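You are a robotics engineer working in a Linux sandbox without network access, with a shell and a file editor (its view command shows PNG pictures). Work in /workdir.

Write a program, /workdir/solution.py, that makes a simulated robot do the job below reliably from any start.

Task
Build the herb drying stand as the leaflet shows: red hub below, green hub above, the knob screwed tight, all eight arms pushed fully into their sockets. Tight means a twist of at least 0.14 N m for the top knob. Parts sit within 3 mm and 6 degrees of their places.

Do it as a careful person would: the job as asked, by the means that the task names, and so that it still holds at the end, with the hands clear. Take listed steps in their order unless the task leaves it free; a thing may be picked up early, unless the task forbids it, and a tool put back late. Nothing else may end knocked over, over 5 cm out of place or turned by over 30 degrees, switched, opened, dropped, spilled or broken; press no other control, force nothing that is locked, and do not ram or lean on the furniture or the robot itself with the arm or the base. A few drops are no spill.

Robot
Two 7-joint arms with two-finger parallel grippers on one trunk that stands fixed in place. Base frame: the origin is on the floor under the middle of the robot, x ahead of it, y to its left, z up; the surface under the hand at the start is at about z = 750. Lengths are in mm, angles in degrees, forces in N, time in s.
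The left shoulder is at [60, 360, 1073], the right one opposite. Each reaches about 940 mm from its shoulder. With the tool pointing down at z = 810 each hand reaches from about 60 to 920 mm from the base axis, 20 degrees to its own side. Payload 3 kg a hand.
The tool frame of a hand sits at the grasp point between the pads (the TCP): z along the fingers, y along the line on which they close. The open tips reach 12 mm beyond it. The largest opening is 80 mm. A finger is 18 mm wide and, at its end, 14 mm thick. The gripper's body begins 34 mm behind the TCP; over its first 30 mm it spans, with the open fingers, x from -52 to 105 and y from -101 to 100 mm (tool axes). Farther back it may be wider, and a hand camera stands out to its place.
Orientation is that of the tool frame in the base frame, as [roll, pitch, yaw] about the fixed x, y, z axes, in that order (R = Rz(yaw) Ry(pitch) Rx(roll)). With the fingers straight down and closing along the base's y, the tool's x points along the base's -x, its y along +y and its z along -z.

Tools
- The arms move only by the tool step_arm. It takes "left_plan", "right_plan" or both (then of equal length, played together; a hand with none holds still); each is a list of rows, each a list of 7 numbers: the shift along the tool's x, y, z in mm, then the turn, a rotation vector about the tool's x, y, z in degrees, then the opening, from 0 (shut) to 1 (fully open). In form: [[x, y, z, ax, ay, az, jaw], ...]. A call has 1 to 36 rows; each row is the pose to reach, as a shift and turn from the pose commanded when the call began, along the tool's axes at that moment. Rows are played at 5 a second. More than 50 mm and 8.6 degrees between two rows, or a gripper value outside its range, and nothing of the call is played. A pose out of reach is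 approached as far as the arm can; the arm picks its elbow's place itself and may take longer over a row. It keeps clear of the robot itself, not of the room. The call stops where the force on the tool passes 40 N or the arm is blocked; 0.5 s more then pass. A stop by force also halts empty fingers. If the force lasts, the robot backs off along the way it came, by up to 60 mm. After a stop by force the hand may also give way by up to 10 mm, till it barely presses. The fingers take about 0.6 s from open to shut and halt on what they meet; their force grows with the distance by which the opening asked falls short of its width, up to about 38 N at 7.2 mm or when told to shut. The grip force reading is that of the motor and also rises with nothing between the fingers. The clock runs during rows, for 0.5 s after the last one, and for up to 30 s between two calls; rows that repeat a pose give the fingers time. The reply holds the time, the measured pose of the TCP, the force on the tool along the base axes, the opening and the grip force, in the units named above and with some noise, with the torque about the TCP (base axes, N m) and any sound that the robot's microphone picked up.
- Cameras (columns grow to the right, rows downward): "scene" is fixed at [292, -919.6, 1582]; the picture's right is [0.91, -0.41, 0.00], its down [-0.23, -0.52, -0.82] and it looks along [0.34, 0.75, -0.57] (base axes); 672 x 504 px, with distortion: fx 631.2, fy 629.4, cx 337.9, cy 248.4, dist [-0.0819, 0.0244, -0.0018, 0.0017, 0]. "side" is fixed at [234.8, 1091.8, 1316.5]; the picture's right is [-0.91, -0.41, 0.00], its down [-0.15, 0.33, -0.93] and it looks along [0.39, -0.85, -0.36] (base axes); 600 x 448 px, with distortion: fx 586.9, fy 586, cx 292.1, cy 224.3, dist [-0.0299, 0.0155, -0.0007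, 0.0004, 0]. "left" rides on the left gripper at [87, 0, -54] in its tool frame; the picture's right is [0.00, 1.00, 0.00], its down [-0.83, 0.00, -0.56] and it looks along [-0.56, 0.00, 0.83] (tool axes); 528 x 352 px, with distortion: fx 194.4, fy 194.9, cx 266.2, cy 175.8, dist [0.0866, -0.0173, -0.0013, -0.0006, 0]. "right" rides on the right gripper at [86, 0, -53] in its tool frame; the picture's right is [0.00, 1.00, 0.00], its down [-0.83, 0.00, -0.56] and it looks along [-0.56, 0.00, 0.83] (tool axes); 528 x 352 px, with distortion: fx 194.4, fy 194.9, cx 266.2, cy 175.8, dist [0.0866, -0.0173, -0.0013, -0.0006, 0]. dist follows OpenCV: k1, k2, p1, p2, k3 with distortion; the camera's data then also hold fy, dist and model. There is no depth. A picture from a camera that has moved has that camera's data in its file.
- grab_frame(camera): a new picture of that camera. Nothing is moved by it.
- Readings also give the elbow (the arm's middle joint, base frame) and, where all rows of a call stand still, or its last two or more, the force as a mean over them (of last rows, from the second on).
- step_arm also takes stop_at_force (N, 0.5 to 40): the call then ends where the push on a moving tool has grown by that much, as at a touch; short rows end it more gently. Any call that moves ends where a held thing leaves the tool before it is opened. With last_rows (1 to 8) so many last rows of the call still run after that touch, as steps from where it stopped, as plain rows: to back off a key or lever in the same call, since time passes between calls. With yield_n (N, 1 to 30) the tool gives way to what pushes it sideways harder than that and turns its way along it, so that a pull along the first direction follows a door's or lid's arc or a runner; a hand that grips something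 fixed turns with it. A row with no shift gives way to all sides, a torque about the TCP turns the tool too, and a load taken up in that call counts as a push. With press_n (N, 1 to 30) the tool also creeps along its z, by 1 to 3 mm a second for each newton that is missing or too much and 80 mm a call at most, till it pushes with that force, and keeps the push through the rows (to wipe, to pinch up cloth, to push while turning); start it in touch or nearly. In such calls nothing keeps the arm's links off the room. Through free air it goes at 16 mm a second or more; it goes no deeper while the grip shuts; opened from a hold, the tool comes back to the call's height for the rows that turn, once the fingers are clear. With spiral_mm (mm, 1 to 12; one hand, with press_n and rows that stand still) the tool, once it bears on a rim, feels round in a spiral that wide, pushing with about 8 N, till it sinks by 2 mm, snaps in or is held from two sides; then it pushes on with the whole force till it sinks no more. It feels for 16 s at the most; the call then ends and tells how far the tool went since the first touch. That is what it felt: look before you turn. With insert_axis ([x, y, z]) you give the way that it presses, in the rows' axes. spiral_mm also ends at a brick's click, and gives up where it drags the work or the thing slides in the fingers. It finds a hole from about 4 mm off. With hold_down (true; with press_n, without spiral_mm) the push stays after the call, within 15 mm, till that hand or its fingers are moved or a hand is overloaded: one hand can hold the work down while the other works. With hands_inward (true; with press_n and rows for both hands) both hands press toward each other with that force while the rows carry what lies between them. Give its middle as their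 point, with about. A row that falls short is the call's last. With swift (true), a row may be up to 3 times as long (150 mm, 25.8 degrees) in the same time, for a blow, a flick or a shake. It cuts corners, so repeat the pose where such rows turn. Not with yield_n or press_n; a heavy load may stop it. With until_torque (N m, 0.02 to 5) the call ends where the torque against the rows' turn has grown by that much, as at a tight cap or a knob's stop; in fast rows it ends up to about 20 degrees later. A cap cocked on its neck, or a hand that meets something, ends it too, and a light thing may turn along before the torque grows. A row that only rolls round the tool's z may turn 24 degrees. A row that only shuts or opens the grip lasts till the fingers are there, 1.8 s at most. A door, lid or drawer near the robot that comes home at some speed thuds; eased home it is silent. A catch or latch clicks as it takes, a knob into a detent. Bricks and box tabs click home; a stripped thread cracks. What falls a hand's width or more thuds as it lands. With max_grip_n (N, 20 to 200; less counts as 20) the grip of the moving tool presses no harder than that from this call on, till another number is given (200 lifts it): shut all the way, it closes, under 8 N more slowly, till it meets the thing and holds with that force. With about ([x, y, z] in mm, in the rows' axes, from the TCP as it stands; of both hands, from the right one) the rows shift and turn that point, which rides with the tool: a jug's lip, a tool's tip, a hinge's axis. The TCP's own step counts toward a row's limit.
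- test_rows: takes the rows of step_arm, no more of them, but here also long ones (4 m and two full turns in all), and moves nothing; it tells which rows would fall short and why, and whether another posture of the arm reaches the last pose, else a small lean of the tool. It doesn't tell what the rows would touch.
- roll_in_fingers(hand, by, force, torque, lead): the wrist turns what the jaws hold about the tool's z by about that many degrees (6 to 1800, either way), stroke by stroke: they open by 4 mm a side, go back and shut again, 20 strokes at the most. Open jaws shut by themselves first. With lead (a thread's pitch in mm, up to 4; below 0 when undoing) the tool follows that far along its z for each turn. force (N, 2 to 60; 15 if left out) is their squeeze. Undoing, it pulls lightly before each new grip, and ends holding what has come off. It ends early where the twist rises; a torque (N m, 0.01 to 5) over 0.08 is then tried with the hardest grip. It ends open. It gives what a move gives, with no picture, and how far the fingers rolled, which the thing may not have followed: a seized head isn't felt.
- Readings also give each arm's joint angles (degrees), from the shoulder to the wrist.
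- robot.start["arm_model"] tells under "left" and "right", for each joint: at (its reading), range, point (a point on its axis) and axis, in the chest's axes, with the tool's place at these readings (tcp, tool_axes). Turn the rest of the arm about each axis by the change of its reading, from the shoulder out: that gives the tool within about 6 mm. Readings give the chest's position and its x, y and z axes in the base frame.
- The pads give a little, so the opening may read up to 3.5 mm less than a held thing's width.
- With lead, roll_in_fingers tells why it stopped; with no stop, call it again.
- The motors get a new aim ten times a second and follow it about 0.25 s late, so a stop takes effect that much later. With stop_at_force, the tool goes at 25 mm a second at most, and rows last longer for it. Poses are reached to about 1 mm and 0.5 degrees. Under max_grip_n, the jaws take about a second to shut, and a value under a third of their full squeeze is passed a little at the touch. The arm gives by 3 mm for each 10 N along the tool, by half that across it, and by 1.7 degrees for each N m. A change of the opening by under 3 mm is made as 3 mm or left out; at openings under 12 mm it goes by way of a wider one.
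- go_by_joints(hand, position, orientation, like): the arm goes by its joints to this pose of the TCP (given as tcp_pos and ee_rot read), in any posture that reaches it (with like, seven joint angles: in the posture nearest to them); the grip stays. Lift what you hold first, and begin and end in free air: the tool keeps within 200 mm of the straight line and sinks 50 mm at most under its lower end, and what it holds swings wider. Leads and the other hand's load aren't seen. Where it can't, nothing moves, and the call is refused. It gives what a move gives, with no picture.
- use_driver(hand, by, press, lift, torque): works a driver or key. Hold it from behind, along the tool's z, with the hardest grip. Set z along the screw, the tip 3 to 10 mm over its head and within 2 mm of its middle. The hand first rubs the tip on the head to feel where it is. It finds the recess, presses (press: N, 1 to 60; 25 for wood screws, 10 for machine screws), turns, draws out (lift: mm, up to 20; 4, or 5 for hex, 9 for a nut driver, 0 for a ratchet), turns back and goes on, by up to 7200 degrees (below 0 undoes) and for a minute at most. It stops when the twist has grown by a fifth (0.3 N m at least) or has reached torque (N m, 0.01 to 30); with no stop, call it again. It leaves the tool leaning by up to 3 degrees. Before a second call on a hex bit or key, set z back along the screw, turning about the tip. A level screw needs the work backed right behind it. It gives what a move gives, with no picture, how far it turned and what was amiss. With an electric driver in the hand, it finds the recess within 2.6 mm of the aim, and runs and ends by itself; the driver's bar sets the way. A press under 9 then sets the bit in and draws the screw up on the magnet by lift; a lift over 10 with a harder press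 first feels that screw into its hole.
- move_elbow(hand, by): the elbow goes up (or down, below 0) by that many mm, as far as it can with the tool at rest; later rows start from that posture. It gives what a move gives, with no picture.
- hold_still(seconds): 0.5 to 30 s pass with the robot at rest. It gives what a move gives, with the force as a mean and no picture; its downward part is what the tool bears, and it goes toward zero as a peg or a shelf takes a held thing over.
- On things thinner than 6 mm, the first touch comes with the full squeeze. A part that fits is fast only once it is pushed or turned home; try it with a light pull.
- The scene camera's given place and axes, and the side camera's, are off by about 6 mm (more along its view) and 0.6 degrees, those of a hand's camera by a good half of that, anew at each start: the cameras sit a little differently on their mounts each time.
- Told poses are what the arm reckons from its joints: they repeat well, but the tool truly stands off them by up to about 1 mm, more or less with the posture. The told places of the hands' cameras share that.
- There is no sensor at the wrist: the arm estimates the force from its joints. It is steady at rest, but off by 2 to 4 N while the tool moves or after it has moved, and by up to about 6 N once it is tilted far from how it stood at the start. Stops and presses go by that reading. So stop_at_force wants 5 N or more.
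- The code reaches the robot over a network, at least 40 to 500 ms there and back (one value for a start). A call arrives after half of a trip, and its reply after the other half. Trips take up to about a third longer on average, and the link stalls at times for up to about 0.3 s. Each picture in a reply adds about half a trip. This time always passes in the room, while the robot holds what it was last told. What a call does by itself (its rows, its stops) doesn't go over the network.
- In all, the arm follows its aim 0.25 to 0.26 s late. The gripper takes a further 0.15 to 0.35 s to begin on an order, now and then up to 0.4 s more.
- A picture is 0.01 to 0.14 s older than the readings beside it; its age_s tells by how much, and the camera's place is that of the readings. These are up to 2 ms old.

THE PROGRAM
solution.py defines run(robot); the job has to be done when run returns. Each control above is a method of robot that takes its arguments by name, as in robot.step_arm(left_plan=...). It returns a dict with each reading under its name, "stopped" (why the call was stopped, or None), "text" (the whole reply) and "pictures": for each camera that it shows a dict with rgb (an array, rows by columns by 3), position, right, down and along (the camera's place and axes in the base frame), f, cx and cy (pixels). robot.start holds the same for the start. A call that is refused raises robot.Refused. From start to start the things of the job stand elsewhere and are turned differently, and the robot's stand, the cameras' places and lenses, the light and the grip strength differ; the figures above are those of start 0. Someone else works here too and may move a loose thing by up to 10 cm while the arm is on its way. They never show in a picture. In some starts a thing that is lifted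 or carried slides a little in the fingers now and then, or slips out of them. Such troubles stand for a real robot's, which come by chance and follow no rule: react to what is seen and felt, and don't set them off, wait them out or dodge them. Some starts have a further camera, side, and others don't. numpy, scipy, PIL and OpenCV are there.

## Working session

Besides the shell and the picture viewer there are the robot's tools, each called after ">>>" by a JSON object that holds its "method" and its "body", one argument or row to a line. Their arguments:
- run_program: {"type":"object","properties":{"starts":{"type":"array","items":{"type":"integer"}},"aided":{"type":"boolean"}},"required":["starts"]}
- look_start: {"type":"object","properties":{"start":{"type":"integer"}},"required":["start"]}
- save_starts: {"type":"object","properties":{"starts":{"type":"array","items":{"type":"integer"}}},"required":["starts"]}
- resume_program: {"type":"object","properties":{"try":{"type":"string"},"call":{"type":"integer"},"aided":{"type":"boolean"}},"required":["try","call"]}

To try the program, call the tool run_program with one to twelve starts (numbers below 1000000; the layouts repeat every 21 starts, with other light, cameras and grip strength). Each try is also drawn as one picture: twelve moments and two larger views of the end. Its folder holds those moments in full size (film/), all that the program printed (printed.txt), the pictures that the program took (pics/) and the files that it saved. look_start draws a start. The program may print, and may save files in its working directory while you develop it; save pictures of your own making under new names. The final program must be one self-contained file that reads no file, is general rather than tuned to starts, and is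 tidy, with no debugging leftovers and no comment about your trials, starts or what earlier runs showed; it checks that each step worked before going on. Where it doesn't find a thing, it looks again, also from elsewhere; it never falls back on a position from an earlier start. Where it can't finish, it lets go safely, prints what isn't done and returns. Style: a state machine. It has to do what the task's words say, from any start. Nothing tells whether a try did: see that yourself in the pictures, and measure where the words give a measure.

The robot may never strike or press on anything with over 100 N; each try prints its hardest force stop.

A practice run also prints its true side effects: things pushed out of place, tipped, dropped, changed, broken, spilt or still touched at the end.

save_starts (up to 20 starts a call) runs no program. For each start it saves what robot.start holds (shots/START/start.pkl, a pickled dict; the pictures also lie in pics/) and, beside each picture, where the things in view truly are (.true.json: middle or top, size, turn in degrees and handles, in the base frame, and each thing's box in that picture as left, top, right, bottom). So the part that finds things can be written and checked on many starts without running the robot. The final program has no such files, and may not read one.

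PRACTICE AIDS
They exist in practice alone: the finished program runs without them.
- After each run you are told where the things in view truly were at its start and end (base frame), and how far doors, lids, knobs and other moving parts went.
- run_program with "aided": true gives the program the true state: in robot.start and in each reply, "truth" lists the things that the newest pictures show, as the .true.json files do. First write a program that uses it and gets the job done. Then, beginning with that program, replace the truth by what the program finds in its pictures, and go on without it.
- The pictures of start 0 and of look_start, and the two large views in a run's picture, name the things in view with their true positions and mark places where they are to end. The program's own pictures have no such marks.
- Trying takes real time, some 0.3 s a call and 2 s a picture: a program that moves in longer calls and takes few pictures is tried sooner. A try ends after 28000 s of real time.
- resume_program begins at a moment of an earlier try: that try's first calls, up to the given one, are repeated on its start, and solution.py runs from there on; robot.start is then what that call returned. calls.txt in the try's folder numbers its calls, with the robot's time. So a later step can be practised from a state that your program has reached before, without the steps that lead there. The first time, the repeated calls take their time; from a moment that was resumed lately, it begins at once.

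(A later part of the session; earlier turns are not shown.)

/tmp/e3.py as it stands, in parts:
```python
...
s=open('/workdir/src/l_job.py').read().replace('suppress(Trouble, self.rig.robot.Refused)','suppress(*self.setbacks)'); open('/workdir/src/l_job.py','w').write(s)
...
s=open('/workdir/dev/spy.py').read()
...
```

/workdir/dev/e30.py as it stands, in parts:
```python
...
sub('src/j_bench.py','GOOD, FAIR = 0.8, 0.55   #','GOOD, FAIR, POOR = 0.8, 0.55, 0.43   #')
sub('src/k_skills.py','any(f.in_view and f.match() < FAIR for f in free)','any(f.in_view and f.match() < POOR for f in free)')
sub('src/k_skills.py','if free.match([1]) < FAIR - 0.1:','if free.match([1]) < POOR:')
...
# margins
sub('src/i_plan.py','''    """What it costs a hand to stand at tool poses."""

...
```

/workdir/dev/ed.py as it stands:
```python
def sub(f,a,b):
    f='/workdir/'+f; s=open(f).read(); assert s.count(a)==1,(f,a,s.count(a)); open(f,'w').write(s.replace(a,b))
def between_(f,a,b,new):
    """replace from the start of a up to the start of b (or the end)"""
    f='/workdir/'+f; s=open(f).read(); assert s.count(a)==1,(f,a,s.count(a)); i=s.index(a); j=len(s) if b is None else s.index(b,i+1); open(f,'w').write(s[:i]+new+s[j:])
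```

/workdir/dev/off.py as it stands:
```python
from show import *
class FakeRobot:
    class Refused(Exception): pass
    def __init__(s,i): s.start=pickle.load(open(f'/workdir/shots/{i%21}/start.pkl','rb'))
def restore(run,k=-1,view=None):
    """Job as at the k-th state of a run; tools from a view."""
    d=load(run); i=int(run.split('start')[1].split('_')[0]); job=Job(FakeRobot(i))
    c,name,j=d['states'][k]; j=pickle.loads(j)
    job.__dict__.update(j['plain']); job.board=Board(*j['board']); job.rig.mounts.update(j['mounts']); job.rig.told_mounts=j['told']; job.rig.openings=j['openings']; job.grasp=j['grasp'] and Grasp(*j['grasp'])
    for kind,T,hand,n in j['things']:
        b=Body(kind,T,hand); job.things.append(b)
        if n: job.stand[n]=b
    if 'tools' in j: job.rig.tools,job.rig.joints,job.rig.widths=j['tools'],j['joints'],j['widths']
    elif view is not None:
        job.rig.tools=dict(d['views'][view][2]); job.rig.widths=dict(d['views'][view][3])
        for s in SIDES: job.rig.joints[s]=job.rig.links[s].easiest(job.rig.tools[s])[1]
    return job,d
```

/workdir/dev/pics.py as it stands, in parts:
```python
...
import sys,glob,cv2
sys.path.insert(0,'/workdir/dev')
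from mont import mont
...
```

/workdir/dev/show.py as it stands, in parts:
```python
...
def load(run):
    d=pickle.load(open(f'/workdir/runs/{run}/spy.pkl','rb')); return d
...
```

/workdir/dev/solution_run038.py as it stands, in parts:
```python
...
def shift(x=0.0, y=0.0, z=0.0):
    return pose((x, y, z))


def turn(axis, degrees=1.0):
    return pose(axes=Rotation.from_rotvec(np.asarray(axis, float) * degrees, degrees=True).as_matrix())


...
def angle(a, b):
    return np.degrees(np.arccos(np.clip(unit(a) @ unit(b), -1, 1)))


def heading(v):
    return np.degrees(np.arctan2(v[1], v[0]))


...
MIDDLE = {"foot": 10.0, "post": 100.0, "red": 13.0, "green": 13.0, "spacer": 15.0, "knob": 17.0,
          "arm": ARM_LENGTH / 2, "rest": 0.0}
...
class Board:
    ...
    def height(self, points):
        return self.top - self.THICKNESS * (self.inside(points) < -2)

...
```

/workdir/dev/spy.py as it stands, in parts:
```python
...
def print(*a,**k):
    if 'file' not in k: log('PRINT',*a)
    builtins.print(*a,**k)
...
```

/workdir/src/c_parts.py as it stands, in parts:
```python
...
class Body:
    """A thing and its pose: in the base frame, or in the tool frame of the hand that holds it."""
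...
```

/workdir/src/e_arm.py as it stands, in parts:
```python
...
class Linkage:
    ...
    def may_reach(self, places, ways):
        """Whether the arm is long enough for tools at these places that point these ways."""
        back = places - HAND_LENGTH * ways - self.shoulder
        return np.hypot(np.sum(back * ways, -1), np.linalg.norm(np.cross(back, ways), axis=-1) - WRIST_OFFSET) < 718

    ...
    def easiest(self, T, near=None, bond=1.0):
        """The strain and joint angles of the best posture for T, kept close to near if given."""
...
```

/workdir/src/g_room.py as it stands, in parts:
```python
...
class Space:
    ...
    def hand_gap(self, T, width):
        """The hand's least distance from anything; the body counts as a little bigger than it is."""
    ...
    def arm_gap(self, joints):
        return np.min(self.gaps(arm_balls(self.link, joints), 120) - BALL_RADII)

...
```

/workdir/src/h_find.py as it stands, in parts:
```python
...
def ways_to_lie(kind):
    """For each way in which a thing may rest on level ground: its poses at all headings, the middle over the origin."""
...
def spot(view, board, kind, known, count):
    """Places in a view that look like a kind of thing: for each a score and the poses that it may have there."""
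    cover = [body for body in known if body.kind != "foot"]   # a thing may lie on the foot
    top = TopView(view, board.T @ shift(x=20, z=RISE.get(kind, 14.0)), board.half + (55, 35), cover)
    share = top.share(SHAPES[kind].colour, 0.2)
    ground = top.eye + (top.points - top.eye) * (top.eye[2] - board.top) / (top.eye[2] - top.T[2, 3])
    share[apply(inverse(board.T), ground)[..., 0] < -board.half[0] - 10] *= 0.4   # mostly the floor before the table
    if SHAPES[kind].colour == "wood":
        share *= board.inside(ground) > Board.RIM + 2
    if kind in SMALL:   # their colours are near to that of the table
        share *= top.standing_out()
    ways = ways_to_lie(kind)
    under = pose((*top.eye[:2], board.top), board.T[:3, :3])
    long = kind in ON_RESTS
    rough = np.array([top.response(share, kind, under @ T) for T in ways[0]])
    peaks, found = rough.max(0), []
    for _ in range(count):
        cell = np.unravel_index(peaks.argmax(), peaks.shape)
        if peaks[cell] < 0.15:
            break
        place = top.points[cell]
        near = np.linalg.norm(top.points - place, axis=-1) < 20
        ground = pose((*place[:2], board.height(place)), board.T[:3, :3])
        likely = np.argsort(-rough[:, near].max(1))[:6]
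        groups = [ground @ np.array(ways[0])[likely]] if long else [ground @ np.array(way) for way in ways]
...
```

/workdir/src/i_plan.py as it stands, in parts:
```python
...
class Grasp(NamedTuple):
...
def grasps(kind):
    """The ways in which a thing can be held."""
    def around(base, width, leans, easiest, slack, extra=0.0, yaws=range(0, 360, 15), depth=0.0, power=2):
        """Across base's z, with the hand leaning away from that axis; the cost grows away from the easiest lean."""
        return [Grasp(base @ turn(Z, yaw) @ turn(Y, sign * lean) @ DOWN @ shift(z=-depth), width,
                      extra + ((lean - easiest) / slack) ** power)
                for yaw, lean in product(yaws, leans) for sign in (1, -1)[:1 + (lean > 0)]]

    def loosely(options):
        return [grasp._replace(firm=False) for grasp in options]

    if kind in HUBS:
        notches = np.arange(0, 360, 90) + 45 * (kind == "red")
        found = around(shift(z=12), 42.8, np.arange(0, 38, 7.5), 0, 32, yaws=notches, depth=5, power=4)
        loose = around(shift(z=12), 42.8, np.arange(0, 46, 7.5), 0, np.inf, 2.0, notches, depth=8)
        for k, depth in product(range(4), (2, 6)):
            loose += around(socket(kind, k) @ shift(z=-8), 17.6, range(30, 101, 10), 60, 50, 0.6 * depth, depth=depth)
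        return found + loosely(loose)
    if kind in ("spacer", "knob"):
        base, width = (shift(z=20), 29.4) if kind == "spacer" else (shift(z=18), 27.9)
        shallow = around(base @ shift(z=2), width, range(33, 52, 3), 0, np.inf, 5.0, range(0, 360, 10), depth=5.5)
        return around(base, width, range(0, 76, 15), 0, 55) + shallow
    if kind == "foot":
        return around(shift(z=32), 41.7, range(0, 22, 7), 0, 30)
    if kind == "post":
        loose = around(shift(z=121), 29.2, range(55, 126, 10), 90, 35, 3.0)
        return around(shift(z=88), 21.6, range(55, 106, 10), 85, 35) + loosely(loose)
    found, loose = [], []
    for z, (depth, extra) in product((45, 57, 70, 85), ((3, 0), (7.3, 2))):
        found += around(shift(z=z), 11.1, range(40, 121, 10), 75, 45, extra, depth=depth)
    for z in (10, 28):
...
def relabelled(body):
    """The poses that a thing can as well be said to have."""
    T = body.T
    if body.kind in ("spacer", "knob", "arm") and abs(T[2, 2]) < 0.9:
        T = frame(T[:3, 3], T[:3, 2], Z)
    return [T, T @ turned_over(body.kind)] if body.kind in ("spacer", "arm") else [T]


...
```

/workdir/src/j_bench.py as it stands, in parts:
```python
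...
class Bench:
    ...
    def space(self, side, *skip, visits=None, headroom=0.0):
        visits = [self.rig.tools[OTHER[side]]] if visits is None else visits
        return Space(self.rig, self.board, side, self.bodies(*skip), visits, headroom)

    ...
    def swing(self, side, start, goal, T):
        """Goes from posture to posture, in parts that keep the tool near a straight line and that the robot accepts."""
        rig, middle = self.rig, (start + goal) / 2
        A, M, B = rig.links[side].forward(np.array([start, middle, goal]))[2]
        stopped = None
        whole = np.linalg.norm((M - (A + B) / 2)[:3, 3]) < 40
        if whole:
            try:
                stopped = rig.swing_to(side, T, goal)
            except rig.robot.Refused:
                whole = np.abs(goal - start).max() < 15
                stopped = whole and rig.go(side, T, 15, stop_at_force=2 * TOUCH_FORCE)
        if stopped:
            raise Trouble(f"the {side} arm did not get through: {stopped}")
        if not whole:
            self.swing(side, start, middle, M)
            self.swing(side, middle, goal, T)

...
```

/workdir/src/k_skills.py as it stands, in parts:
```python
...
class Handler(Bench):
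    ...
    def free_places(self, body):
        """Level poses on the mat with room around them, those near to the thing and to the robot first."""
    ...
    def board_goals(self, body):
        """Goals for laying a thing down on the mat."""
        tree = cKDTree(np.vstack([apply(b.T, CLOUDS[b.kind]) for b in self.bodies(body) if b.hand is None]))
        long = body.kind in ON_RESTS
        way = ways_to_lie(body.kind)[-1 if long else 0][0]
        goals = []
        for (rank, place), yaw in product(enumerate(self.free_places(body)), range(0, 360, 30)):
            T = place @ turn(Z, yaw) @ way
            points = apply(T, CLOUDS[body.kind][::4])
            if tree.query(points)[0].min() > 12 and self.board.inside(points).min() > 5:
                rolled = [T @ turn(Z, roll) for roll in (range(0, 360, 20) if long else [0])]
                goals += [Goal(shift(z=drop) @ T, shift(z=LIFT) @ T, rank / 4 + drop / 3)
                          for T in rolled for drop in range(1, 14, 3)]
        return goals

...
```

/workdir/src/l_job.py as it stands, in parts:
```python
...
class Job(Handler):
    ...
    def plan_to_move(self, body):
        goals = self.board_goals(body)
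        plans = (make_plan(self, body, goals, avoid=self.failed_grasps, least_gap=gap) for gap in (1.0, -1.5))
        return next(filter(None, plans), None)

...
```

```bash
cd /workdir; cat > /tmp/e.py <<'EOF'
import sys; sys.path.insert(0,'/workdir/dev')
from ed import *
sub('src/i_plan.py','''    if kind in ("spacer", "knob"):
        base, width = (shift(z=20), 29.4) if kind == "spacer" else (shift(z=18), 27.9)
        shallow = around(base @ shift(z=2), width, range(33, 52, 3), 0, np.inf, 5.0, range(0, 360, 10), depth=5.5)
        return around(base, width, range(0, 76, 15), 0, 55) + shallow
''','''    if kind in SMALL:
        base, width = (shift(z=20), 29.4) if kind == "spacer" else (shift(z=18), 27.9)
        shallow = around(base @ shift(z=2), width, range(33, 52, 3), 0, np.inf, 5.0, range(0, 360, 10), depth=5.5)
        side, slants = shift(z=MIDDLE[kind]) @ turn(Y, 90), range(24, 55, 3)   # for one that lies far off
        loose = around(side, width, slants, 0, np.inf, 6.0, (0,), 6.0)
        loose += around(side, 2 * MIDDLE[kind], slants, 0, np.inf, 7.0, (90,), 6.0)
        return around(base, width, range(0, 76, 15), 0, 55) + shallow + loosely(loose)
''')
sub('src/i_plan.py','''    if body.kind in ("spacer", "knob", "arm") and''','''    if body.kind in (*SMALL, "arm") and''')
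sub('src/k_skills.py','''        way = ways_to_lie(body.kind)[-1 if long else 0][0]
        goals = []
        for (rank, place), yaw in product(enumerate(self.free_places(body)), range(0, 360, 30)):
            T = place @ turn(Z, yaw) @ way
''','''        ways = [way[0] for way in ways_to_lie(body.kind)]
        ways = ways if body.kind in SMALL else [ways[-1 if long else 0]]
        goals = []
        for (rank, place), (tipped, way), yaw in product(enumerate(self.free_places(body)), enumerate(ways), range(0, 360, 30)):
            T = place @ turn(Z, yaw) @ way
''')
sub('src/k_skills.py','rank / 4 + drop / 3)','rank / 4 + drop / 3 + 3 * tipped)')
EOF
python3 /tmp/e.py; cd dev; cat > t46.py <<'EOF'
from off import *
import time
d=load('041_start427'); k=[i for i,s in enumerate(d['states']) if s[1]=='fetch'][int(sys.argv[2])]
job,d=restore('041_start427',k)
kind=sys.argv[1]
print(list(job.stand))
job.things=[b for b in job.things if b.kind!=kind or b in job.stand.values()]
for place in [(920,122),(905,-30),(935,200)]:
  for h in range(0,180,15):
    T=shift(*place,750)@turn(Z,h)@ways_to_lie(kind)[1][0]
    b=Body(kind,T); job.things.append(b); job.failed_grasps=[]
    t=time.time(); p=job.plan_to_move(b); job.things.remove(b)
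    print(place,round(heading(T[:3,2])),p and f'{p.side} c{p.cost:.1f} w{p.grasp.width} tilt{angle(-(p.T@p.grasp.T)[:3,2],Z):.0f} gc{p.goal.cost:.1f} up{p.goal.T[2,2]:.0f}',f'{time.time()-t:.0f}s',flush=True)
EOF
(OMP_NUM_THREADS=1 timeout 550 python3 t46.py knob 4 > /tmp/o1 2>&1 &  OMP_NUM_THREADS=1 timeout 550 python3 t46.py knob 0 > /tmp/o2 2>&1; wait); paste /tmp/o1 /tmp/o2
```

```text
['foot', 'red', 'green', 'spacer', 'post']	['foot']
(920, 122) 180 None 1s	(920, 122) 180 None 1s
(920, 122) -165 None 1s	(920, 122) -165 None 1s
(920, 122) -150 None 1s	(920, 122) -150 None 0s
(920, 122) -135 None 0s	(920, 122) -135 None 0s
(920, 122) -120 None 0s	(920, 122) -120 None 0s
(920, 122) -105 None 0s	(920, 122) -105 None 0s
(920, 122) -90 None 0s	(920, 122) -90 None 0s
(920, 122) -75 None 0s	(920, 122) -75 None 0s
(920, 122) -60 None 0s	(920, 122) -60 None 0s
(920, 122) -45 None 0s	(920, 122) -45 None 0s
(920, 122) -30 None 0s	(920, 122) -30 None 0s
(920, 122) -15 None 0s	(920, 122) -15 None 0s
(905, -30) 180 None 0s	(905, -30) 180 None 0s
(905, -30) -165 None 0s	(905, -30) -165 None 0s
(905, -30) -150 None 0s	(905, -30) -150 None 0s
(905, -30) -135 None 0s	(905, -30) -135 None 0s
(905, -30) -120 None 0s	(905, -30) -120 None 0s
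(905, -30) -105 None 0s	(905, -30) -105 None 0s
(905, -30) -90 None 0s	(905, -30) -90 None 0s
(905, -30) -75 None 0s	(905, -30) -75 None 0s
(905, -30) -60 None 0s	(905, -30) -60 None 0s
(905, -30) -45 None 0s	(905, -30) -45 None 0s
(905, -30) -30 None 0s	(905, -30) -30 None 0s
(905, -30) -15 None 0s	(905, -30) -15 None 0s
(935, 200) 180 None 1s	(935, 200) 180 None 1s
(935, 200) -165 None 1s	(935, 200) -165 None 1s
(935, 200) -150 None 0s	(935, 200) -150 None 1s
(935, 200) -135 None 0s	(935, 200) -135 None 0s
(935, 200) -120 None 0s	(935, 200) -120 None 0s
(935, 200) -105 None 0s	(935, 200) -105 None 0s
(935, 200) -90 None 0s	(935, 200) -90 None 0s
(935, 200) -75 None 0s	(935, 200) -75 None 0s
(935, 200) -60 None 0s	(935, 200) -60 None 0s
(935, 200) -45 None 0s	(935, 200) -45 None 0s
(935, 200) -30 None 0s	(935, 200) -30 None 0s
(935, 200) -15 None 0s	(935, 200) -15 None 0s
```

```bash
cd /workdir; sed -i 's/6.0, (0,), 6.0)/6.0, (0, 180), 6.0)/; s/7.0, (90,), 6.0)/7.0, (90, 270), 6.0)/' src/i_plan.py; sed -n 40,110p src/g_room.py; cat src/e_arm.py | sed -n 1,91p; cd dev; cat > t47.py <<'EOF'
from off import *
d=load('041_start427'); k=[i for i,s in enumerate(d['states']) if s[1]=='fetch'][0]
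job,d=restore('041_start427',k)
kind='knob'
job.things=[b for b in job.things if b.kind!=kind]
for h in (0,90):
    T=shift(920,122,750)@turn(Z,h)@ways_to_lie(kind)[1][0]
    b=Body(kind,T); job.things.append(b); sp=job.space('left',visits=[]); job.things.remove(b)
    T=relabelled(b)[0]
    for g in grasps(kind):
        if g.firm: continue
        tool=T@g.T
        if tool[0,2]<0.2: continue
        ok=sp.link.may_reach(tool[:3,3],tool[:3,2]); s,j=sp.link.easiest(tool)
        print(h,g.width,round(angle(-tool[:3,2],Z)),tool[:3,0].round(1),tool[:3,3].round(),ok,round(s,1),round(sp.hand_gap(tool,g.opening),1),j is not None and round(sp.arm_gap(j)))
EOF
OMP_NUM_THREADS=1 python3 t47.py
```

```text
    def gap(self, points, headroom=0.0):
        x, y, z = apply(inverse(self.T), points).T
        before = self.half[0] + 58 + 0.5 * z - x + np.clip(np.abs(y) - 280, 0, 100)
        return np.minimum(points[:, 2] - self.height(points) - headroom, before)


class Space:
    """The room as one hand meets it; the other hand counts at each of the tool poses in visits.

    Headroom keeps the hand that much higher over the board, where things may lie that it doesn't know of."""

    def __init__(self, rig, board, side, bodies, visits, headroom):
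        self.link, self.board, self.headroom, other = rig.links[side], board, headroom, OTHER[side]
        carried = np.vstack([HAND_CLOUD] + [apply(b.T, CLOUDS[b.kind]) for b in bodies if b.hand == other])
        clouds = [apply(b.T, CLOUDS[b.kind]) for b in bodies if b.hand is None] + [apply(T, carried) for T in visits]
        self.points = np.vstack(clouds + [FAR_AWAY])
        self.tree = cKDTree(self.points)
        balls = arm_balls(rig.links[other], rig.joints[other]) - rig.tools[other][:3, 3]
        self.balls = np.vstack([balls + place for place in [T[:3, 3] for T in visits] or [FAR_AWAY]])
        self.radii = np.resize(BALL_RADII, len(self.balls)) + 10
        self.load = np.vstack([apply(b.T, CLOUDS[b.kind][::3]) for b in bodies if b.hand == side] + [np.zeros((0, 3))])

    def hand_gap(self, T, width):
        """The hand's least distance from anything; the body counts as a little bigger than it is."""
        boxes = hand_boxes(round(width))
        centres, halves = boxes[:, :3], boxes[:, 12:] + 3.0 * (np.arange(len(boxes)) >= 6)[:, None]
        corners = (centres[:, None] + CORNERS * halves[:, None]).reshape(-1, 3)
        gap = self.board.gap(apply(T, corners), self.headroom).min()
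        near = self.tree.query_ball_point(apply(T, -70 * Z), 190)
        points = apply(inverse(T), np.vstack([self.points[near], self.balls]))
        beyond = np.abs(points[:, None] - centres) - halves
        distance = (np.linalg.norm(np.maximum(beyond, 0), axis=2) + np.minimum(beyond.max(2), 0)).min(1)
        distance[len(near):] -= self.radii
        return min(gap, distance.min(), 50.0)

    def gaps(self, points, most=70.0):
        """The points' distances from anything."""
        flat = points.reshape(-1, 3)
        gaps = np.minimum(self.tree.query(flat, distance_upper_bound=most)[0], self.board.gap(flat, self.headroom))
        return np.minimum(gaps, np.min(cdist(flat, self.balls) - self.radii, axis=1)).reshape(points.shape[:-1])

    def arm_gap(self, joints):
        return np.min(self.gaps(arm_balls(self.link, joints), 120) - BALL_RADII)

    def load_gap(self, T):
        return np.min(self.gaps(apply(T, self.load)), initial=np.inf) - 4

    def gap(self, joints, width):
        T = self.link.forward(joints)[2][0]
        return min(self.hand_gap(T, width), self.arm_gap(joints), self.load_gap(T))

    def clear(self, start, goal, width, margin):
        """Whether the way from posture to posture keeps the margin; at its ends it may be as near as they are."""
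        ends = [min(self.gap(joints, width), margin) - 2 for joints in (start, goal)]
        length = np.abs(goal - start) @ JOINT_LEVERS
        shares = np.linspace(0, 1, 3 + int(length / 25))[1:-1]
        wanted = np.minimum(ends[0] + 0.08 * length * shares, ends[1] + 0.08 * length * (1 - shares)).clip(max=margin)
        order = np.argsort(np.arange(len(shares)) * 0.618 % 1)
        return all(self.gap(start + shares[k] * (goal - start), width) >= wanted[k] for k in order)

    def shifted(self, joints, offsets):
        """Postures near to one, with the tool shifted by the offsets."""
        T = self.link.forward(joints)[2][0]
        found = [self.link.easiest(pose(offset) @ T, joints, 4.0)[1] for offset in offsets]
        return [joints for joints in found if joints is not None]

    def detours(self, joints):
        """Postures near to one, with the tool drawn back, raised or taken toward its own shoulder."""
        back, aside = -self.link.forward(joints)[2][0][:3, 2], np.sign(self.link.shoulder[1])
        return self.shifted(joints, [60 * back, 140 * back, *(np.array(DETOURS) * (1, aside, 1))])


# ----------------------------------------------------------------------------
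# The arms: postures, and how near they come to things
# ----------------------------------------------------------------------------

SIDES = ("left", "right")
SIGN = {"left": 1.0, "right": -1.0}
OTHER = {"left": "right", "right": "left"}
DOWN = turn(Y, 180)
JOINT_LOW = np.array([-164, -99, -164, 6, -164, -33, -209.0])
JOINT_HIGH = np.array([164, 99, 164, 174, 164, 179, 119.0])
UPPER_ARM, FOREARM, ELBOW_OFFSET, WRIST_OFFSET, HAND_LENGTH = 316.0, 384.0, 82.5, 88.0, 207.0


def spin(axis, radians):
    """Rotation matrices about one of the axes 0, 1, 2."""
    radians = np.asarray(radians, float)
    R = np.zeros(radians.shape + (3, 3))
    i, j = (axis + 1) % 3, (axis + 2) % 3
    R[..., axis, axis] = 1
    R[..., i, i] = R[..., j, j] = np.cos(radians)
    R[..., j, i] = np.sin(radians)
    R[..., i, j] = -R[..., j, i]
    return R


class Linkage:
    """One arm's kinematics; joint angles as the robot reads them."""

    def __init__(self, side, chest):
        self.shoulder = np.asarray(chest, float) + (60.0, 360.0 * SIGN[side], 0.0)
        self.sense = np.array([-SIGN[side], 1, -SIGN[side], -1, -SIGN[side], -1, -SIGN[side]])
        self.zero = np.array([0, 0, 0, 0, 0, 180.0, 0])

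    def forward(self, joints):
        """Elbows, wrists and tool poses for rows of joint angles."""
        q = np.radians(np.atleast_2d(joints) * self.sense + self.zero).T
        R = spin(2, q[0]) @ spin(1, q[1]) @ spin(2, q[2])
        elbow = self.shoulder + R @ (ELBOW_OFFSET, 0, UPPER_ARM)
        R = R @ spin(1, -q[3])
        wrist = elbow + R @ (-ELBOW_OFFSET, 0, FOREARM)
        R = R @ spin(2, q[4]) @ spin(1, -q[5])
        tools = np.tile(HERE, (len(wrist), 1, 1))
        tools[:, :3, 3] = wrist + R @ (WRIST_OFFSET, 0, -HAND_LENGTH)
        tools[:, :3, :3] = R @ DOWN[:3, :3] @ spin(2, q[6])
        return elbow, wrist, tools

    def may_reach(self, places, ways):
        """Whether the arm is long enough for tools at these places that point these ways."""
        back = places - HAND_LENGTH * ways - self.shoulder
        return np.hypot(np.sum(back * ways, -1), np.linalg.norm(np.cross(back, ways), axis=-1) - WRIST_OFFSET) < 718

    def postures(self, T):
        """The postures within the joints' ranges that put the tool at T, as rows of joint angles."""
        last = np.radians(np.arange(JOINT_LOW[6], JOINT_HIGH[6], 1.5) * self.sense[6])
        R6 = T[:3, :3] @ spin(2, -last) @ DOWN[:3, :3]
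        back = np.einsum("nji,nj->ni", R6, self.shoulder - T[:3, 3] + R6 @ (WRIST_OFFSET, 0, -HAND_LENGTH))
        a, b = np.hypot(UPPER_ARM, ELBOW_OFFSET), np.hypot(FOREARM, ELBOW_OFFSET)
        cos = (np.sum(back ** 2, 1) - a * a - b * b) / (2 * a * b)
        q4 = -np.arccos(cos.clip(-1, 1)) - np.arctan2(ELBOW_OFFSET, UPPER_ARM) - np.arctan2(ELBOW_OFFSET, FOREARM)
        sx, _, sz = (spin(1, q4) @ (-ELBOW_OFFSET, 0, -UPPER_ARM) + (ELBOW_OFFSET, 0, -FOREARM)).T
        ok = (np.abs(cos) < 1) & (np.abs(back[:, 1]) < np.abs(sx))
        q5 = np.arcsin(-back[ok, 1] / sx[ok])
        q5 = np.r_[q5, np.pi - q5]
        last, R6, back, q4, sx, sz = (np.concatenate([v[ok], v[ok]]) for v in (last, R6, back, q4, sx, sz))
        q6 = np.arctan2(back[:, 0], back[:, 2]) - np.arctan2(sx * np.cos(q5), sz)
        R = R6 @ spin(1, q6) @ spin(2, -q5) @ spin(1, q4)
        q1, q3 = np.arctan2(R[:, 1, 2], R[:, 0, 2]), np.arctan2(R[:, 2, 1], -R[:, 2, 0])
        q2 = np.arccos(R[:, 2, 2].clip(-1, 1))
        q = np.hstack([(q1, q2, q3, q4, q5, q6, last), (q1 + np.pi, -q2, q3 + np.pi, q4, q5, q6, last)]).T
        middle = (JOINT_LOW + JOINT_HIGH) / 2
        joints = middle + wrap((np.degrees(q) - self.zero) * self.sense - middle)
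        return joints[np.all((joints > JOINT_LOW + 2) & (joints < JOINT_HIGH - 2), 1) & (joints[:, 3] > 35)]

    @staticmethod
    def strain(joints):
        """How awkward postures are: near a joint's end, stretched out or with the elbow swung far."""
        room = np.minimum(joints - JOINT_LOW, JOINT_HIGH - joints)
        return (3 * np.sum(ramp(room, 25, 0) ** 2, -1) + 4 * ramp(joints[..., 3], 65, 35) ** 2
                + (joints[..., 2] / 50) ** 2 + (joints[..., 0] / 120) ** 2 + (joints[..., 4] / 160) ** 2)

    def easiest(self, T, near=None, bond=1.0):
        """The strain and joint angles of the best posture for T, kept close to near if given."""
        joints = self.postures(T)
        if not len(joints):
            return np.inf, None
        cost = self.strain(joints)
        if near is not None:
            cost = cost + bond * np.sum(((joints - near) / 60) ** 2, 1)
        return cost.min(), joints[cost.argmin()]
0 27.9 24 [-0.9  0.  -0.4] [918. 122. 769.] False inf -2.7 False
0 27.9 27 [-0.9  0.  -0.5] [917. 122. 769.] False inf -8.9 False
0 27.9 30 [-0.9  0.  -0.5] [917. 122. 769.] False inf -15.0 False
0 27.9 33 [-0.8  0.  -0.5] [917. 122. 769.] False inf -21.1 False
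0 27.9 36 [-0.8  0.  -0.6] [916. 122. 769.] False inf -27.1 False
0 27.9 39 [-0.8  0.  -0.6] [916. 122. 769.] False inf -33.0 False
0 27.9 42 [-0.7  0.  -0.7] [916. 122. 768.] True inf -38.8 False
0 27.9 45 [-0.7  0.  -0.7] [916. 122. 768.] True 4.2 -44.5 40
0 27.9 48 [-0.7  0.  -0.7] [916. 122. 768.] True 3.9 -50.1 31
0 27.9 51 [-0.6  0.  -0.8] [915. 122. 768.] True 3.9 -55.5 23
0 27.9 54 [-0.6  0.  -0.8] [915. 122. 768.] True 4.2 -60.7 15
0 27.9 24 [ 0.9 -0.   0.4] [918. 122. 769.] False inf -13.5 False
0 27.9 27 [ 0.9 -0.   0.5] [917. 122. 769.] False inf -6.9 False
0 27.9 30 [ 0.9 -0.   0.5] [917. 122. 769.] False inf -0.2 False
0 27.9 33 [ 0.8 -0.   0.5] [917. 122. 769.] False inf 3.8 False
0 27.9 36 [ 0.8 -0.   0.6] [916. 122. 769.] False inf 1.1 False
0 27.9 39 [ 0.8 -0.   0.6] [916. 122. 769.] False inf -1.9 False
0 27.9 42 [ 0.7 -0.   0.7] [916. 122. 768.] True inf -5.0 False
0 27.9 45 [ 0.7 -0.   0.7] [916. 122. 768.] True 4.2 -8.2 40
0 27.9 48 [ 0.7 -0.   0.7] [916. 122. 768.] True 3.9 -11.5 31
0 27.9 51 [ 0.6 -0.   0.8] [915. 122. 768.] True 3.9 -14.8 23
0 27.9 54 [ 0.6 -0.   0.8] [915. 122. 768.] True 4.2 -17.0 15
90 34.0 24 [ 0.9 -0.   0.4] [918. 122. 769.] False inf -13.5 False
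90 34.0 27 [ 0.9 -0.   0.5] [917. 122. 769.] False inf -6.9 False
90 34.0 30 [ 0.9 -0.   0.5] [917. 122. 769.] False inf -0.2 False
90 34.0 33 [ 0.8 -0.   0.5] [917. 122. 769.] False inf 3.8 False
90 34.0 36 [ 0.8 -0.   0.6] [916. 122. 769.] False inf 1.1 False
90 34.0 39 [ 0.8 -0.   0.6] [916. 122. 769.] False inf -1.9 False
90 34.0 42 [ 0.7 -0.   0.7] [916. 122. 768.] True inf -5.0 False
90 34.0 45 [ 0.7 -0.   0.7] [916. 122. 768.] True 4.2 -8.2 40
90 34.0 48 [ 0.7 -0.   0.7] [916. 122. 768.] True 3.9 -11.5 31
90 34.0 51 [ 0.6 -0.   0.8] [915. 122. 768.] True 3.9 -14.8 23
90 34.0 54 [ 0.6 -0.   0.8] [915. 122. 768.] True 4.2 -17.0 15
90 34.0 24 [-0.9  0.  -0.4] [918. 122. 769.] False inf -2.7 False
90 34.0 27 [-0.9  0.  -0.5] [917. 122. 769.] False inf -8.9 False
90 34.0 30 [-0.9  0.  -0.5] [917. 122. 769.] False inf -15.0 False
90 34.0 33 [-0.8  0.  -0.5] [917. 122. 769.] False inf -21.1 False
90 34.0 36 [-0.8  0.  -0.6] [916. 122. 769.] False inf -27.1 False
90 34.0 39 [-0.8  0.  -0.6] [916. 122. 769.] False inf -33.0 False
90 34.0 42 [-0.7  0.  -0.7] [916. 122. 768.] True inf -38.8 False
90 34.0 45 [-0.7  0.  -0.7] [916. 122. 768.] True 4.2 -44.5 40
90 34.0 48 [-0.7  0.  -0.7] [916. 122. 768.] True 3.9 -50.1 31
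90 34.0 51 [-0.6  0.  -0.8] [915. 122. 768.] True 3.9 -55.5 23
90 34.0 54 [-0.6  0.  -0.8] [915. 122. 768.] True 4.2 -60.7 15
```

```bash
cd /workdir/dev; cat > t46.py <<'EOF'
from off import *
import time
d=load('041_start427'); k=[i for i,s in enumerate(d['states']) if s[1]=='fetch'][int(sys.argv[2])]
job,d=restore('041_start427',k)
kind=sys.argv[1]
print(list(job.stand))
job.things=[b for b in job.things if b.kind!=kind or b in job.stand.values()]
for place in [(860,-20),(870,130),(905,-130),(910,-330)]:
  for h in range(0,180,22):
    T=shift(*place,job.board.height(np.array([*place,0.])))@turn(Z,h)@ways_to_lie(kind)[1][0]
    b=Body(kind,T); job.things.append(b); job.failed_grasps=[]
    t=time.time(); p=job.plan_to_move(b); job.things.remove(b)
    print(place,round(heading(T[:3,2])),p and f'{p.side} c{p.cost:.1f} {p.grasp.firm} w{p.grasp.width} tilt{angle(-(p.T@p.grasp.T)[:3,2],Z):.0f} gc{p.goal.cost:.1f} up{p.goal.T[2,2]:.0f}',f'{time.time()-t:.0f}s',flush=True)
EOF
(OMP_NUM_THREADS=1 timeout 550 python3 t46.py knob 4 > /tmp/o1 2>&1 &  OMP_NUM_THREADS=1 timeout 550 python3 t46.py spacer 2 > /tmp/o2 2>&1; wait); paste /tmp/o1 /tmp/o2
```

```text
['foot', 'red', 'green', 'spacer', 'post']	['foot', 'red', 'post']
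(860, -20) 180 None 3s	(860, -20) 180 None 3s
(860, -20) -158 None 2s	(860, -20) -158 None 2s
(860, -20) -136 None 59s	(860, -20) -136 None 62s
(860, -20) -114 right c11.4 True w27.9 tilt45 gc3.3 up0 5s	(860, -20) -114 right c10.3 True w29.4 tilt45 gc3.3 up0 5s
(860, -20) -92 None 1s	(860, -20) -92 None 1s
(860, -20) -70 None 1s	(860, -20) -70 None 1s
(860, -20) -48 None 37s	(860, -20) -48 None 47s
(860, -20) -26 right c13.1 False w34.0 tilt45 gc3.3 up0 3s	(860, -20) -26 right c12.7 False w30.0 tilt45 gc3.3 up0 5s
(860, -20) -4 None 1s	(860, -20) -4 None 3s
(870, 130) 180 None 2s	(870, 130) 180 None 2s
(870, 130) -158 left c11.7 False w34.0 tilt42 gc3.3 up0 6s	(870, 130) -158 left c11.3 False w30.0 tilt45 gc3.3 up0 6s
(870, 130) -136 left c11.1 False w34.0 tilt42 gc3.3 up0 5s	(870, 130) -136 left c10.7 False w30.0 tilt45 gc3.3 up0 6s
(870, 130) -114 None 46s	(870, 130) -114 None 56s
(870, 130) -92 None 12s	(870, 130) -92 None 23s
(870, 130) -70 left c10.9 False w27.9 tilt45 gc3.3 up0 2s	(870, 130) -70 left c9.4 True w29.4 tilt42 gc3.3 up0 6s
(870, 130) -48 left c10.0 False w27.9 tilt42 gc3.3 up0 2s	(870, 130) -48 left c8.7 True w29.4 tilt42 gc3.3 up0 7s
(870, 130) -26 None 34s	(870, 130) -26 None 80s
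(870, 130) -4 None 24s	(870, 130) -4 None 40s
(905, -130) 180 right c11.5 False w27.9 tilt36 gc3.3 up0 6s	(905, -130) 180 right c10.3 True w29.4 tilt39 gc3.3 up0 4s
(905, -130) -158 None 1s	(905, -130) -158 None 1s
(905, -130) -136 None 1s	(905, -130) -136 None 1s
(905, -130) -114 None 1s	(905, -130) -114 None 1s
(905, -130) -92 right c12.6 False w34.0 tilt36 gc3.3 up0 3s	(905, -130) -92 right c12.5 False w30.0 tilt36 gc3.3 up0 5s
(905, -130) -70 None 0s	(905, -130) -70 None 0s
(905, -130) -48 None 0s	(905, -130) -48 None 1s
(905, -130) -26 None 0s	(905, -130) -26 None 1s
(905, -130) -4 right c11.8 False w27.9 tilt36 gc3.3 up0 2s	(905, -130) -4 right c10.4 True w29.4 tilt39 gc3.3 up0 4s
(910, -330) 180 right c9.7 False w27.9 tilt30 gc3.3 up0 5s	(910, -330) 180 None 1s
(910, -330) -158 right c11.1 False w27.9 tilt33 gc3.3 up0 4s	(910, -330) -158 None 1s
(910, -330) -136 None 1s	(910, -330) -136 None 1s
(910, -330) -114 None 1s	(910, -330) -114 None 1s
(910, -330) -92 right c10.7 False w34.0 tilt30 gc3.3 up0 4s	(910, -330) -92 None 1s
(910, -330) -70 right c11.6 False w34.0 tilt30 gc3.3 up0 4s	(910, -330) -70 right c12.8 False w30.0 tilt27 gc3.3 up0 3s
(910, -330) -48 None 0s	(910, -330) -48 None 1s
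(910, -330) -26 None 0s	(910, -330) -26 None 1s
(910, -330) -4 right c9.7 False w27.9 tilt30 gc3.3 up0 2s	(910, -330) -4 None 1s
```

```bash
cd /workdir; for f in runs/0{29,30,32,37,38,39,40,41}_*/printed.txt; do m=$(grep -n -i "slipped\|left the tool\|slid too\|shifted\|not clearly seen in the f\|could not be put\|no longer" $f | cut -c1-90 | sed 's/stopped (.*hand)://; s/arm did not get through//' | tr '\n' '|'); e=$(tail -1 $f | cut -c1-30); echo "$(basename $(dirname $f)) [$e] $m"; done
```

```text
029_start1 [gather: the green lies where n] 
029_start10 [recover: no free way for the l] 
029_start11 [put_in: the green arm 3 could ] 16:put_in: the green arm 3 could not be put in as it was held|
029_start12 [lay_down: no place to lay the ] 2:fetch: the red is no longer where it was|
029_start13 [put_in: no place to lay the ar] 
029_start4 [lay_down: no place to lay the ] 
029_start5 [put_in: no place to lay the ar] 
029_start6 [lay_down: no place to lay the ] 
029_start8 [lay_down: no place to lay the ] 
029_start9 [The stand is built.] 2:fetch: the red is no longer where it was|13:put_in: the left :  the held thing left the |
030_start15 [fetch: the right hand was held] 7:fetch: the right hand was held up lifting the green: stopped in row 4 (right hand): the |
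030_start19 [The stand is built.] 
030_start22 [The stand is built.] 
030_start25 [The stand is built.] 2:fetch: the red is no longer where it was|6:fetch: the right hand was held up lifting the knob: stopped in row 3 (right hand): the h|
030_start26 [fetch: the post is not to be f] 
030_start27 [The stand is built.] 3:fetch: the spacer is no longer where it was|
030_start28 [fetch: the knob lies where no ] 
030_start29 [The stand is built.] 
030_start31 [The stand is built.] 
030_start32 [The stand is built.] 12:put_in: the left :  the held thing left the |
030_start33 [The stand is built.] 
030_start34 [The stand is built.] 
032_start15 [The stand is built.] 12:put_in: the green arm 1 could not be put in as it was held|
032_start23 [The stand is built.] 
032_start24 [The stand is built.] 
032_start26 [Not done: post, red, spacer, g] 
032_start28 [The stand is built.] 12:fetch: the left hand was held up lifting the arm: stopped in row 4 (left hand): the hel|
032_start30 [The stand is built.] 
032_start35 [The stand is built.] 7:fetch: the right hand was held up lifting the arm: stopped in row 4 (right hand): the he|
032_start37 [The stand is built.] 11:put_in: the red arm 1 could not be put in as it was held|
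032_start38 [The stand is built.] 
032_start39 [The stand is built.] 
032_start41 [The stand is built.] 
032_start42 [The stand is built.] 
037_start210 [The stand is built.] 11:put_in: the arm is not clearly seen in the fingers|12:put_in: the arm is not clearly seen in the fingers|13:put_in: the green arm 1 could not be put in as it was held|
037_start211 [The stand is built.] 1:gather: the right :  the held thing left the|
037_start214 [The stand is built.] 
037_start215 [The stand is built.] 5:fetch: the knob is no longer where it was|
037_start216 [The stand is built.] 
037_start218 [The stand is built.] 
037_start220 [The stand is built.] 
037_start221 [The stand is built.] 
037_start222 [The stand is built.] 
037_start223 [The stand is built.] 
037_start229 [The stand is built.] 
037_start26 [The stand is built.] 
038_start315 [The stand is built.] 
038_start316 [The stand is built.] 
038_start317 [The stand is built.] 
038_start318 [The stand is built.] 5:fetch: the knob is no longer where it was|
038_start322 [The stand is built.] 
038_start324 [The stand is built.] 
038_start329 [The stand is built.] 
038_start330 [Not done: green, knob, red arm] 1:gather: the green has slipped out of the fingers|
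038_start331 [The stand is built.] 8:put_in: the red arm 2 has shifted in the fingers|9:put_in: the red arm 2 could not be put in as it was held|15:put_in: the right :  the held thing left th|
038_start332 [Not done: green arm 4] 13:put_in: the green arm 3 has shifted in the fingers|16:fetch: the arm is no longer where it was|17:put_in: the green arm 3 has shifted in the fingers|
038_start333 [The stand is built.] 
038_start335 [The stand is built.] 
039_* [] 
040_start315 [The stand is built.] 
040_start317 [The stand is built.] 
040_start322 [Not done: post, red, spacer, g] 
040_start330 [The stand is built.] 
040_start331 [The stand is built.] 
040_start332 [The stand is built.] 
040_start400 [The stand is built.] 7:put_in: the knob has shifted in the fingers|16:put_in: the green arm 3 has shifted in the fingers|17:put_in: the green arm 3 has shifted in the fingers|
040_start401 [The stand is built.] 4:put_in: the spacer has shifted in the fingers|5:put_in: the spacer has shifted in the fingers|8:put_in: the knob has shifted in the fingers|9:put_in: the knob has shifted in the fingers|16:put_in: the green arm 1 has shifted in the fingers|17:put_in: the green arm 1 could not be put in as it was held|
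040_start402 [The stand is built.] 
040_start403 [Not done: green arm 1, green a] 4:put_in: the spacer is not clearly seen in the fingers|6:put_in: the spacer is not clearly seen in the fingers|
040_start404 [The stand is built.] 6:fetch: the knob is no longer where it was|
040_start405 [The stand is built.] 9:fetch: the left hand was held up lifting the arm: stopped in row 3 (left hand): the held|12:put_in: the red arm 2 has shifted in the fingers|13:put_in: the red arm 3 could not be put in as it was held|
041_start402 [The stand is built.] 
041_start403 [The stand is built.] 12:fetch: the arm is no longer where it was|14:fetch: the right hand was held up lifting the arm: stopped in row 4 (right hand): the h|
041_start404 [The stand is built.] 
041_start405 [The stand is built.] 9:fetch: the left hand was held up lifting the arm: stopped in row 3 (left hand): the held|
041_start424 [The stand is built.] 12:put_in: the green arm 1 could not be put in as it was held|
041_start426 [The stand is built.] 4:fetch: the spacer is no longer where it was|
041_start427 [Not done: knob, red arm 1, red] 2:gather: the left :  the held thing left the t|
041_start428 [The stand is built.] 2:gather: the right :  the held thing left the|
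041_start430 [The stand is built.] 3:fetch: the right hand was held up lifting the red: stopped in row 2 (right hand): the he|
041_start435 [The stand is built.] 
041_start437 [The stand is built.] 
041_start439 [The stand is built.] grep: runs/039_*/printed.txt: No such file or directory
tail: cannot open 'runs/039_*/printed.txt' for reading: No such file or directory
```

```bash
cd /workdir; for f in runs/0{29,30,32,37,40,41}_*/log.txt; do awk -v r=$(basename $(dirname $f)) '/== /{st=$0; sub(/.*== /,"",st)} /  plan /{p=$0} /  took/{if (st ~ /gather/) {sub(/.*plan /,"",p); t=$0; sub(/.*took/,"took",t); print r, p, t; n=3}} /STOP|PRINT/{if (st ~ /gather/) print "     ", substr($0,1,130)}' $f; done
```

```text
      [ 368| 162.2|c54|v16] PRINT gather: the green lies where no hand can take it
      [ 397| 181.8|c62|v20] PRINT gather: the green lies where no hand can take it
      [ 436| 203.2|c70|v24] PRINT gather: the green lies where no hand can take it
      [ 469| 225.6|c78|v28] PRINT gather: the green lies where no hand can take it
      [ 505| 248.1|c86|v32] PRINT gather: the green lies where no hand can take it
029_start11 red [ 903.08 -271.68  768.39] right c3.6 w17.6 lean35 z16 tilt16/35 gc0.0 took 18.0 31.9
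029_start4 red [ 899.57 -200.65  769.64] right c6.9 w17.6 lean45 z16 tilt26/45 gc0.0 took 17.9 33.1
      [ 378| 181.4|c62|v18] PRINT gather: no place to lay the red down
029_start5 green [ 908.51 -438.53  768.56] right c5.3 w17.6 lean45 z16 tilt32/45 gc0.2 took 17.9 25.9
029_start6 red [ 903.09 -122.15  768.34] right c4.6 w17.6 lean45 z16 tilt27/45 gc0.0 took 17.9 42.1
      [ 368| 165.1|c59|v18] PRINT gather: no place to lay the red down
029_start8 green [ 901.44 -226.72  768.58] right c4.0 w17.6 lean45 z16 tilt26/45 gc0.0 took 17.9 38.5
      [ 379| 167.6|c60|v18] PRINT gather: no place to lay the green down
      [ 446| 164.5|c54|v16] PRINT gather: the green lies where no hand can take it
      [ 505| 187.5|c62|v20] PRINT gather: the green lies where no hand can take it
030_start15 green [ 910.88 -417.98  765.64] right c5.6 w42.8 lean30 z16 tilt23/30 gc0.3 took 44.5 36.2
030_start19 green [ 906.11 -268.45  768.06] right c4.5 w17.6 lean35 z16 tilt19/35 gc1.6 took 18.0 33.6
030_start22 green [ 901.65 -290.01  768.53] right c6.4 w17.6 lean46 z16 tilt30/46 gc3.3 took 17.4 44.1
030_start25 red [ 899.31 -200.27  769.74] right c6.5 w17.6 lean46 z16 tilt25/46 gc3.3 took 17.1 35.3
030_start26 green [ 906.84 -440.53  767.73] right c6.5 w17.6 lean28 z16 tilt12/28 gc3.3 took 17.2 38.3
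030_start27 red [ 903.38 -121.93  767.93] right c4.4 w17.6 lean45 z16 tilt26/45 gc1.3 took 18.1 23.5
030_start29 green [ 901.35 -226.54  768.66] right c3.7 w17.6 lean45 z16 tilt26/45 gc1.3 took 17.9 24.5
030_start32 red [ 903.31 -273.13  769.3 ] right c3.4 w17.6 lean35 z16 tilt16/35 gc1.3 took 17.9 35.5
032_start15 green [ 910.63 -418.51  765.95] right c4.6 w42.8 lean30 z19 tilt23/30 gc0.3 took 40.7 36.4
032_start26 green [ 908.84 -440.37  767.48] right c5.1 w17.6 lean45 z16 tilt31/45 gc1.6 took 17.8 37.8
032_start28 knob [908.3   84.68 766.92] left c9.6 w27.9 lean42 z24 tilt42/42 gc0.6 took 27.0 33.7
032_start39 red [ 881.05 -190.25  772.16] right c2.8 w17.6 lean15 z16 tilt15/15 gc0.3 took 18.2 20.5
032_start42 red [ 877.77 -112.08  772.41] right c3.6 w17.6 lean15 z16 tilt15/15 gc0.3 took 17.9 24.6
037_start211 green [ 900.85 -288.73  768.64] right c6.5 w17.6 lean46 z16 tilt31/46 gc3.3 took 17.4 30.6
      [ 577| 213.6|c65|v18]   STOP go_by_joints stopped (right hand): the held thing left the tool; the commanded pose is now the measur
      [ 577| 215.3|c65|v18] PRINT gather: the right arm did not get through: stopped (right hand): the held thing left the tool; the com
037_start214 red [ 899.32 -200.54  769.43] right c6.5 w17.6 lean45 z16 tilt26/45 gc1.3 took 17.8 42.0
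037_start215 green [ 908.3  -440.58  767.24] right c5.3 w17.6 lean35 z19 tilt22/35 gc0.3 took 18.0 33.4
037_start216 red [ 903.24 -122.82  769.31] right c4.2 w17.6 lean45 z16 tilt27/45 gc1.3 took 18.1 35.1
037_start218 green [ 900.65 -226.03  768.1 ] right c3.7 w17.6 lean45 z16 tilt26/45 gc1.3 took 17.9 34.8
037_start221 red [ 903.17 -274.08  769.44] right c3.4 w17.6 lean35 z16 tilt16/35 gc1.3 took 18.1 24.1
037_start229 green [ 905.68 -268.95  768.66] right c4.5 w17.6 lean35 z16 tilt19/35 gc1.3 took 17.9 34.7
037_start26 green [ 908.83 -440.21  767.48] right c5.1 w17.6 lean45 z19 tilt31/45 gc0.6 took 17.8 37.9
040_start315 red [ 877.73 -111.41  772.11] right c3.7 w42.8 lean30 z19 tilt30/30 gc0.3 took 42.6 24.9
      [ 699| 177.6|c50|v16] PRINT gather: the knob lies where no hand can take it
      [ 739| 199.6|c58|v20] PRINT gather: the knob lies where no hand can take it
      [ 776| 220.6|c66|v24] PRINT gather: the knob lies where no hand can take it
      [ 822| 241.9|c74|v28] PRINT gather: the knob lies where no hand can take it
      [ 857| 263.5|c82|v32] PRINT gather: the knob lies where no hand can take it
      [ 885| 283.5|c90|v36] PRINT gather: the knob lies where no hand can take it
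      [ 938| 306.5|c98|v40] PRINT gather: the knob lies where no hand can take it
      [ 978| 327.4|c106|v44] PRINT gather: the knob lies where no hand can take it
      [1030| 350.9|c114|v48] PRINT gather: the knob lies where no hand can take it
      [ 706| 192.0|c61|v17] PRINT gather: the fingers shut to 33 mm on the green
040_start400 green [ 900.41 -289.87  768.13] right c6.5 w17.6 lean46 z16 tilt31/46 gc3.3 took 17.5 41.5
      [ 829| 215.4|c71|v19]   STOP step_arm stopped in row 4 (right hand): the force on the tool changed by as much as was asked; the co
040_start403 red [ 899.95 -201.62  769.04] right c6.6 w17.6 lean46 z16 tilt25/46 gc3.3 took 17.3 31.1
040_start404 green [ 908.2  -440.74  767.84] right c5.2 w17.6 lean35 z19 tilt22/35 gc0.3 took 17.9 31.2
040_start405 red [ 903.5  -121.98  768.83] right c4.3 w17.6 lean45 z16 tilt27/45 gc1.3 took 18.0 21.9
041_start403 red [ 899.96 -201.38  769.06] right c6.6 w17.6 lean46 z16 tilt25/46 gc3.3 took 17.3 30.6
041_start404 green [ 907.16 -440.78  767.35] right c5.1 w17.6 lean35 z19 tilt22/35 gc0.3 took 17.9 31.2
041_start405 red [ 902.56 -121.45  769.38] right c4.3 w17.6 lean45 z16 tilt25/45 gc1.3 took 18.0 22.6
041_start424 red [ 899.52 -200.39  769.15] right c6.5 w17.6 lean46 z16 tilt25/46 gc3.3 took 17.2 29.8
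041_start426 red [ 902.67 -121.33  769.74] right c4.3 w17.6 lean45 z16 tilt25/45 gc1.3 took 17.9 36.1
041_start427 knob [907.95  85.01 767.08] left c9.3 w27.9 lean42 z24 tilt42/42 gc0.6 took 27.0 36.7
      [ 676| 171.4|c59|v18]   STOP go_by_joints stopped (left hand): the held thing left the tool; the commanded pose is now the measure
      [ 676| 174.7|c59|v18] PRINT gather: the left arm did not get through: stopped (left hand): the held thing left the tool; the comma
041_start428 green [ 901.19 -226.31  769.4 ] right c3.7 w17.6 lean45 z16 tilt25/45 gc1.3 took 18.1 26.2
      [ 677| 180.2|c63|v18]   STOP go_by_joints stopped (right hand): the held thing left the tool; the commanded pose is now the measur
      [ 677| 181.6|c63|v18] PRINT gather: the right arm did not get through: stopped (right hand): the held thing left the tool; the com
      [ 674| 192.1|c61|v17] PRINT gather: the fingers shut to 34 mm on the green
041_start439 green [ 906.03 -268.46  768.21] right c4.5 w17.6 lean35 z16 tilt19/35 gc1.6 took 17.8 36.5
```

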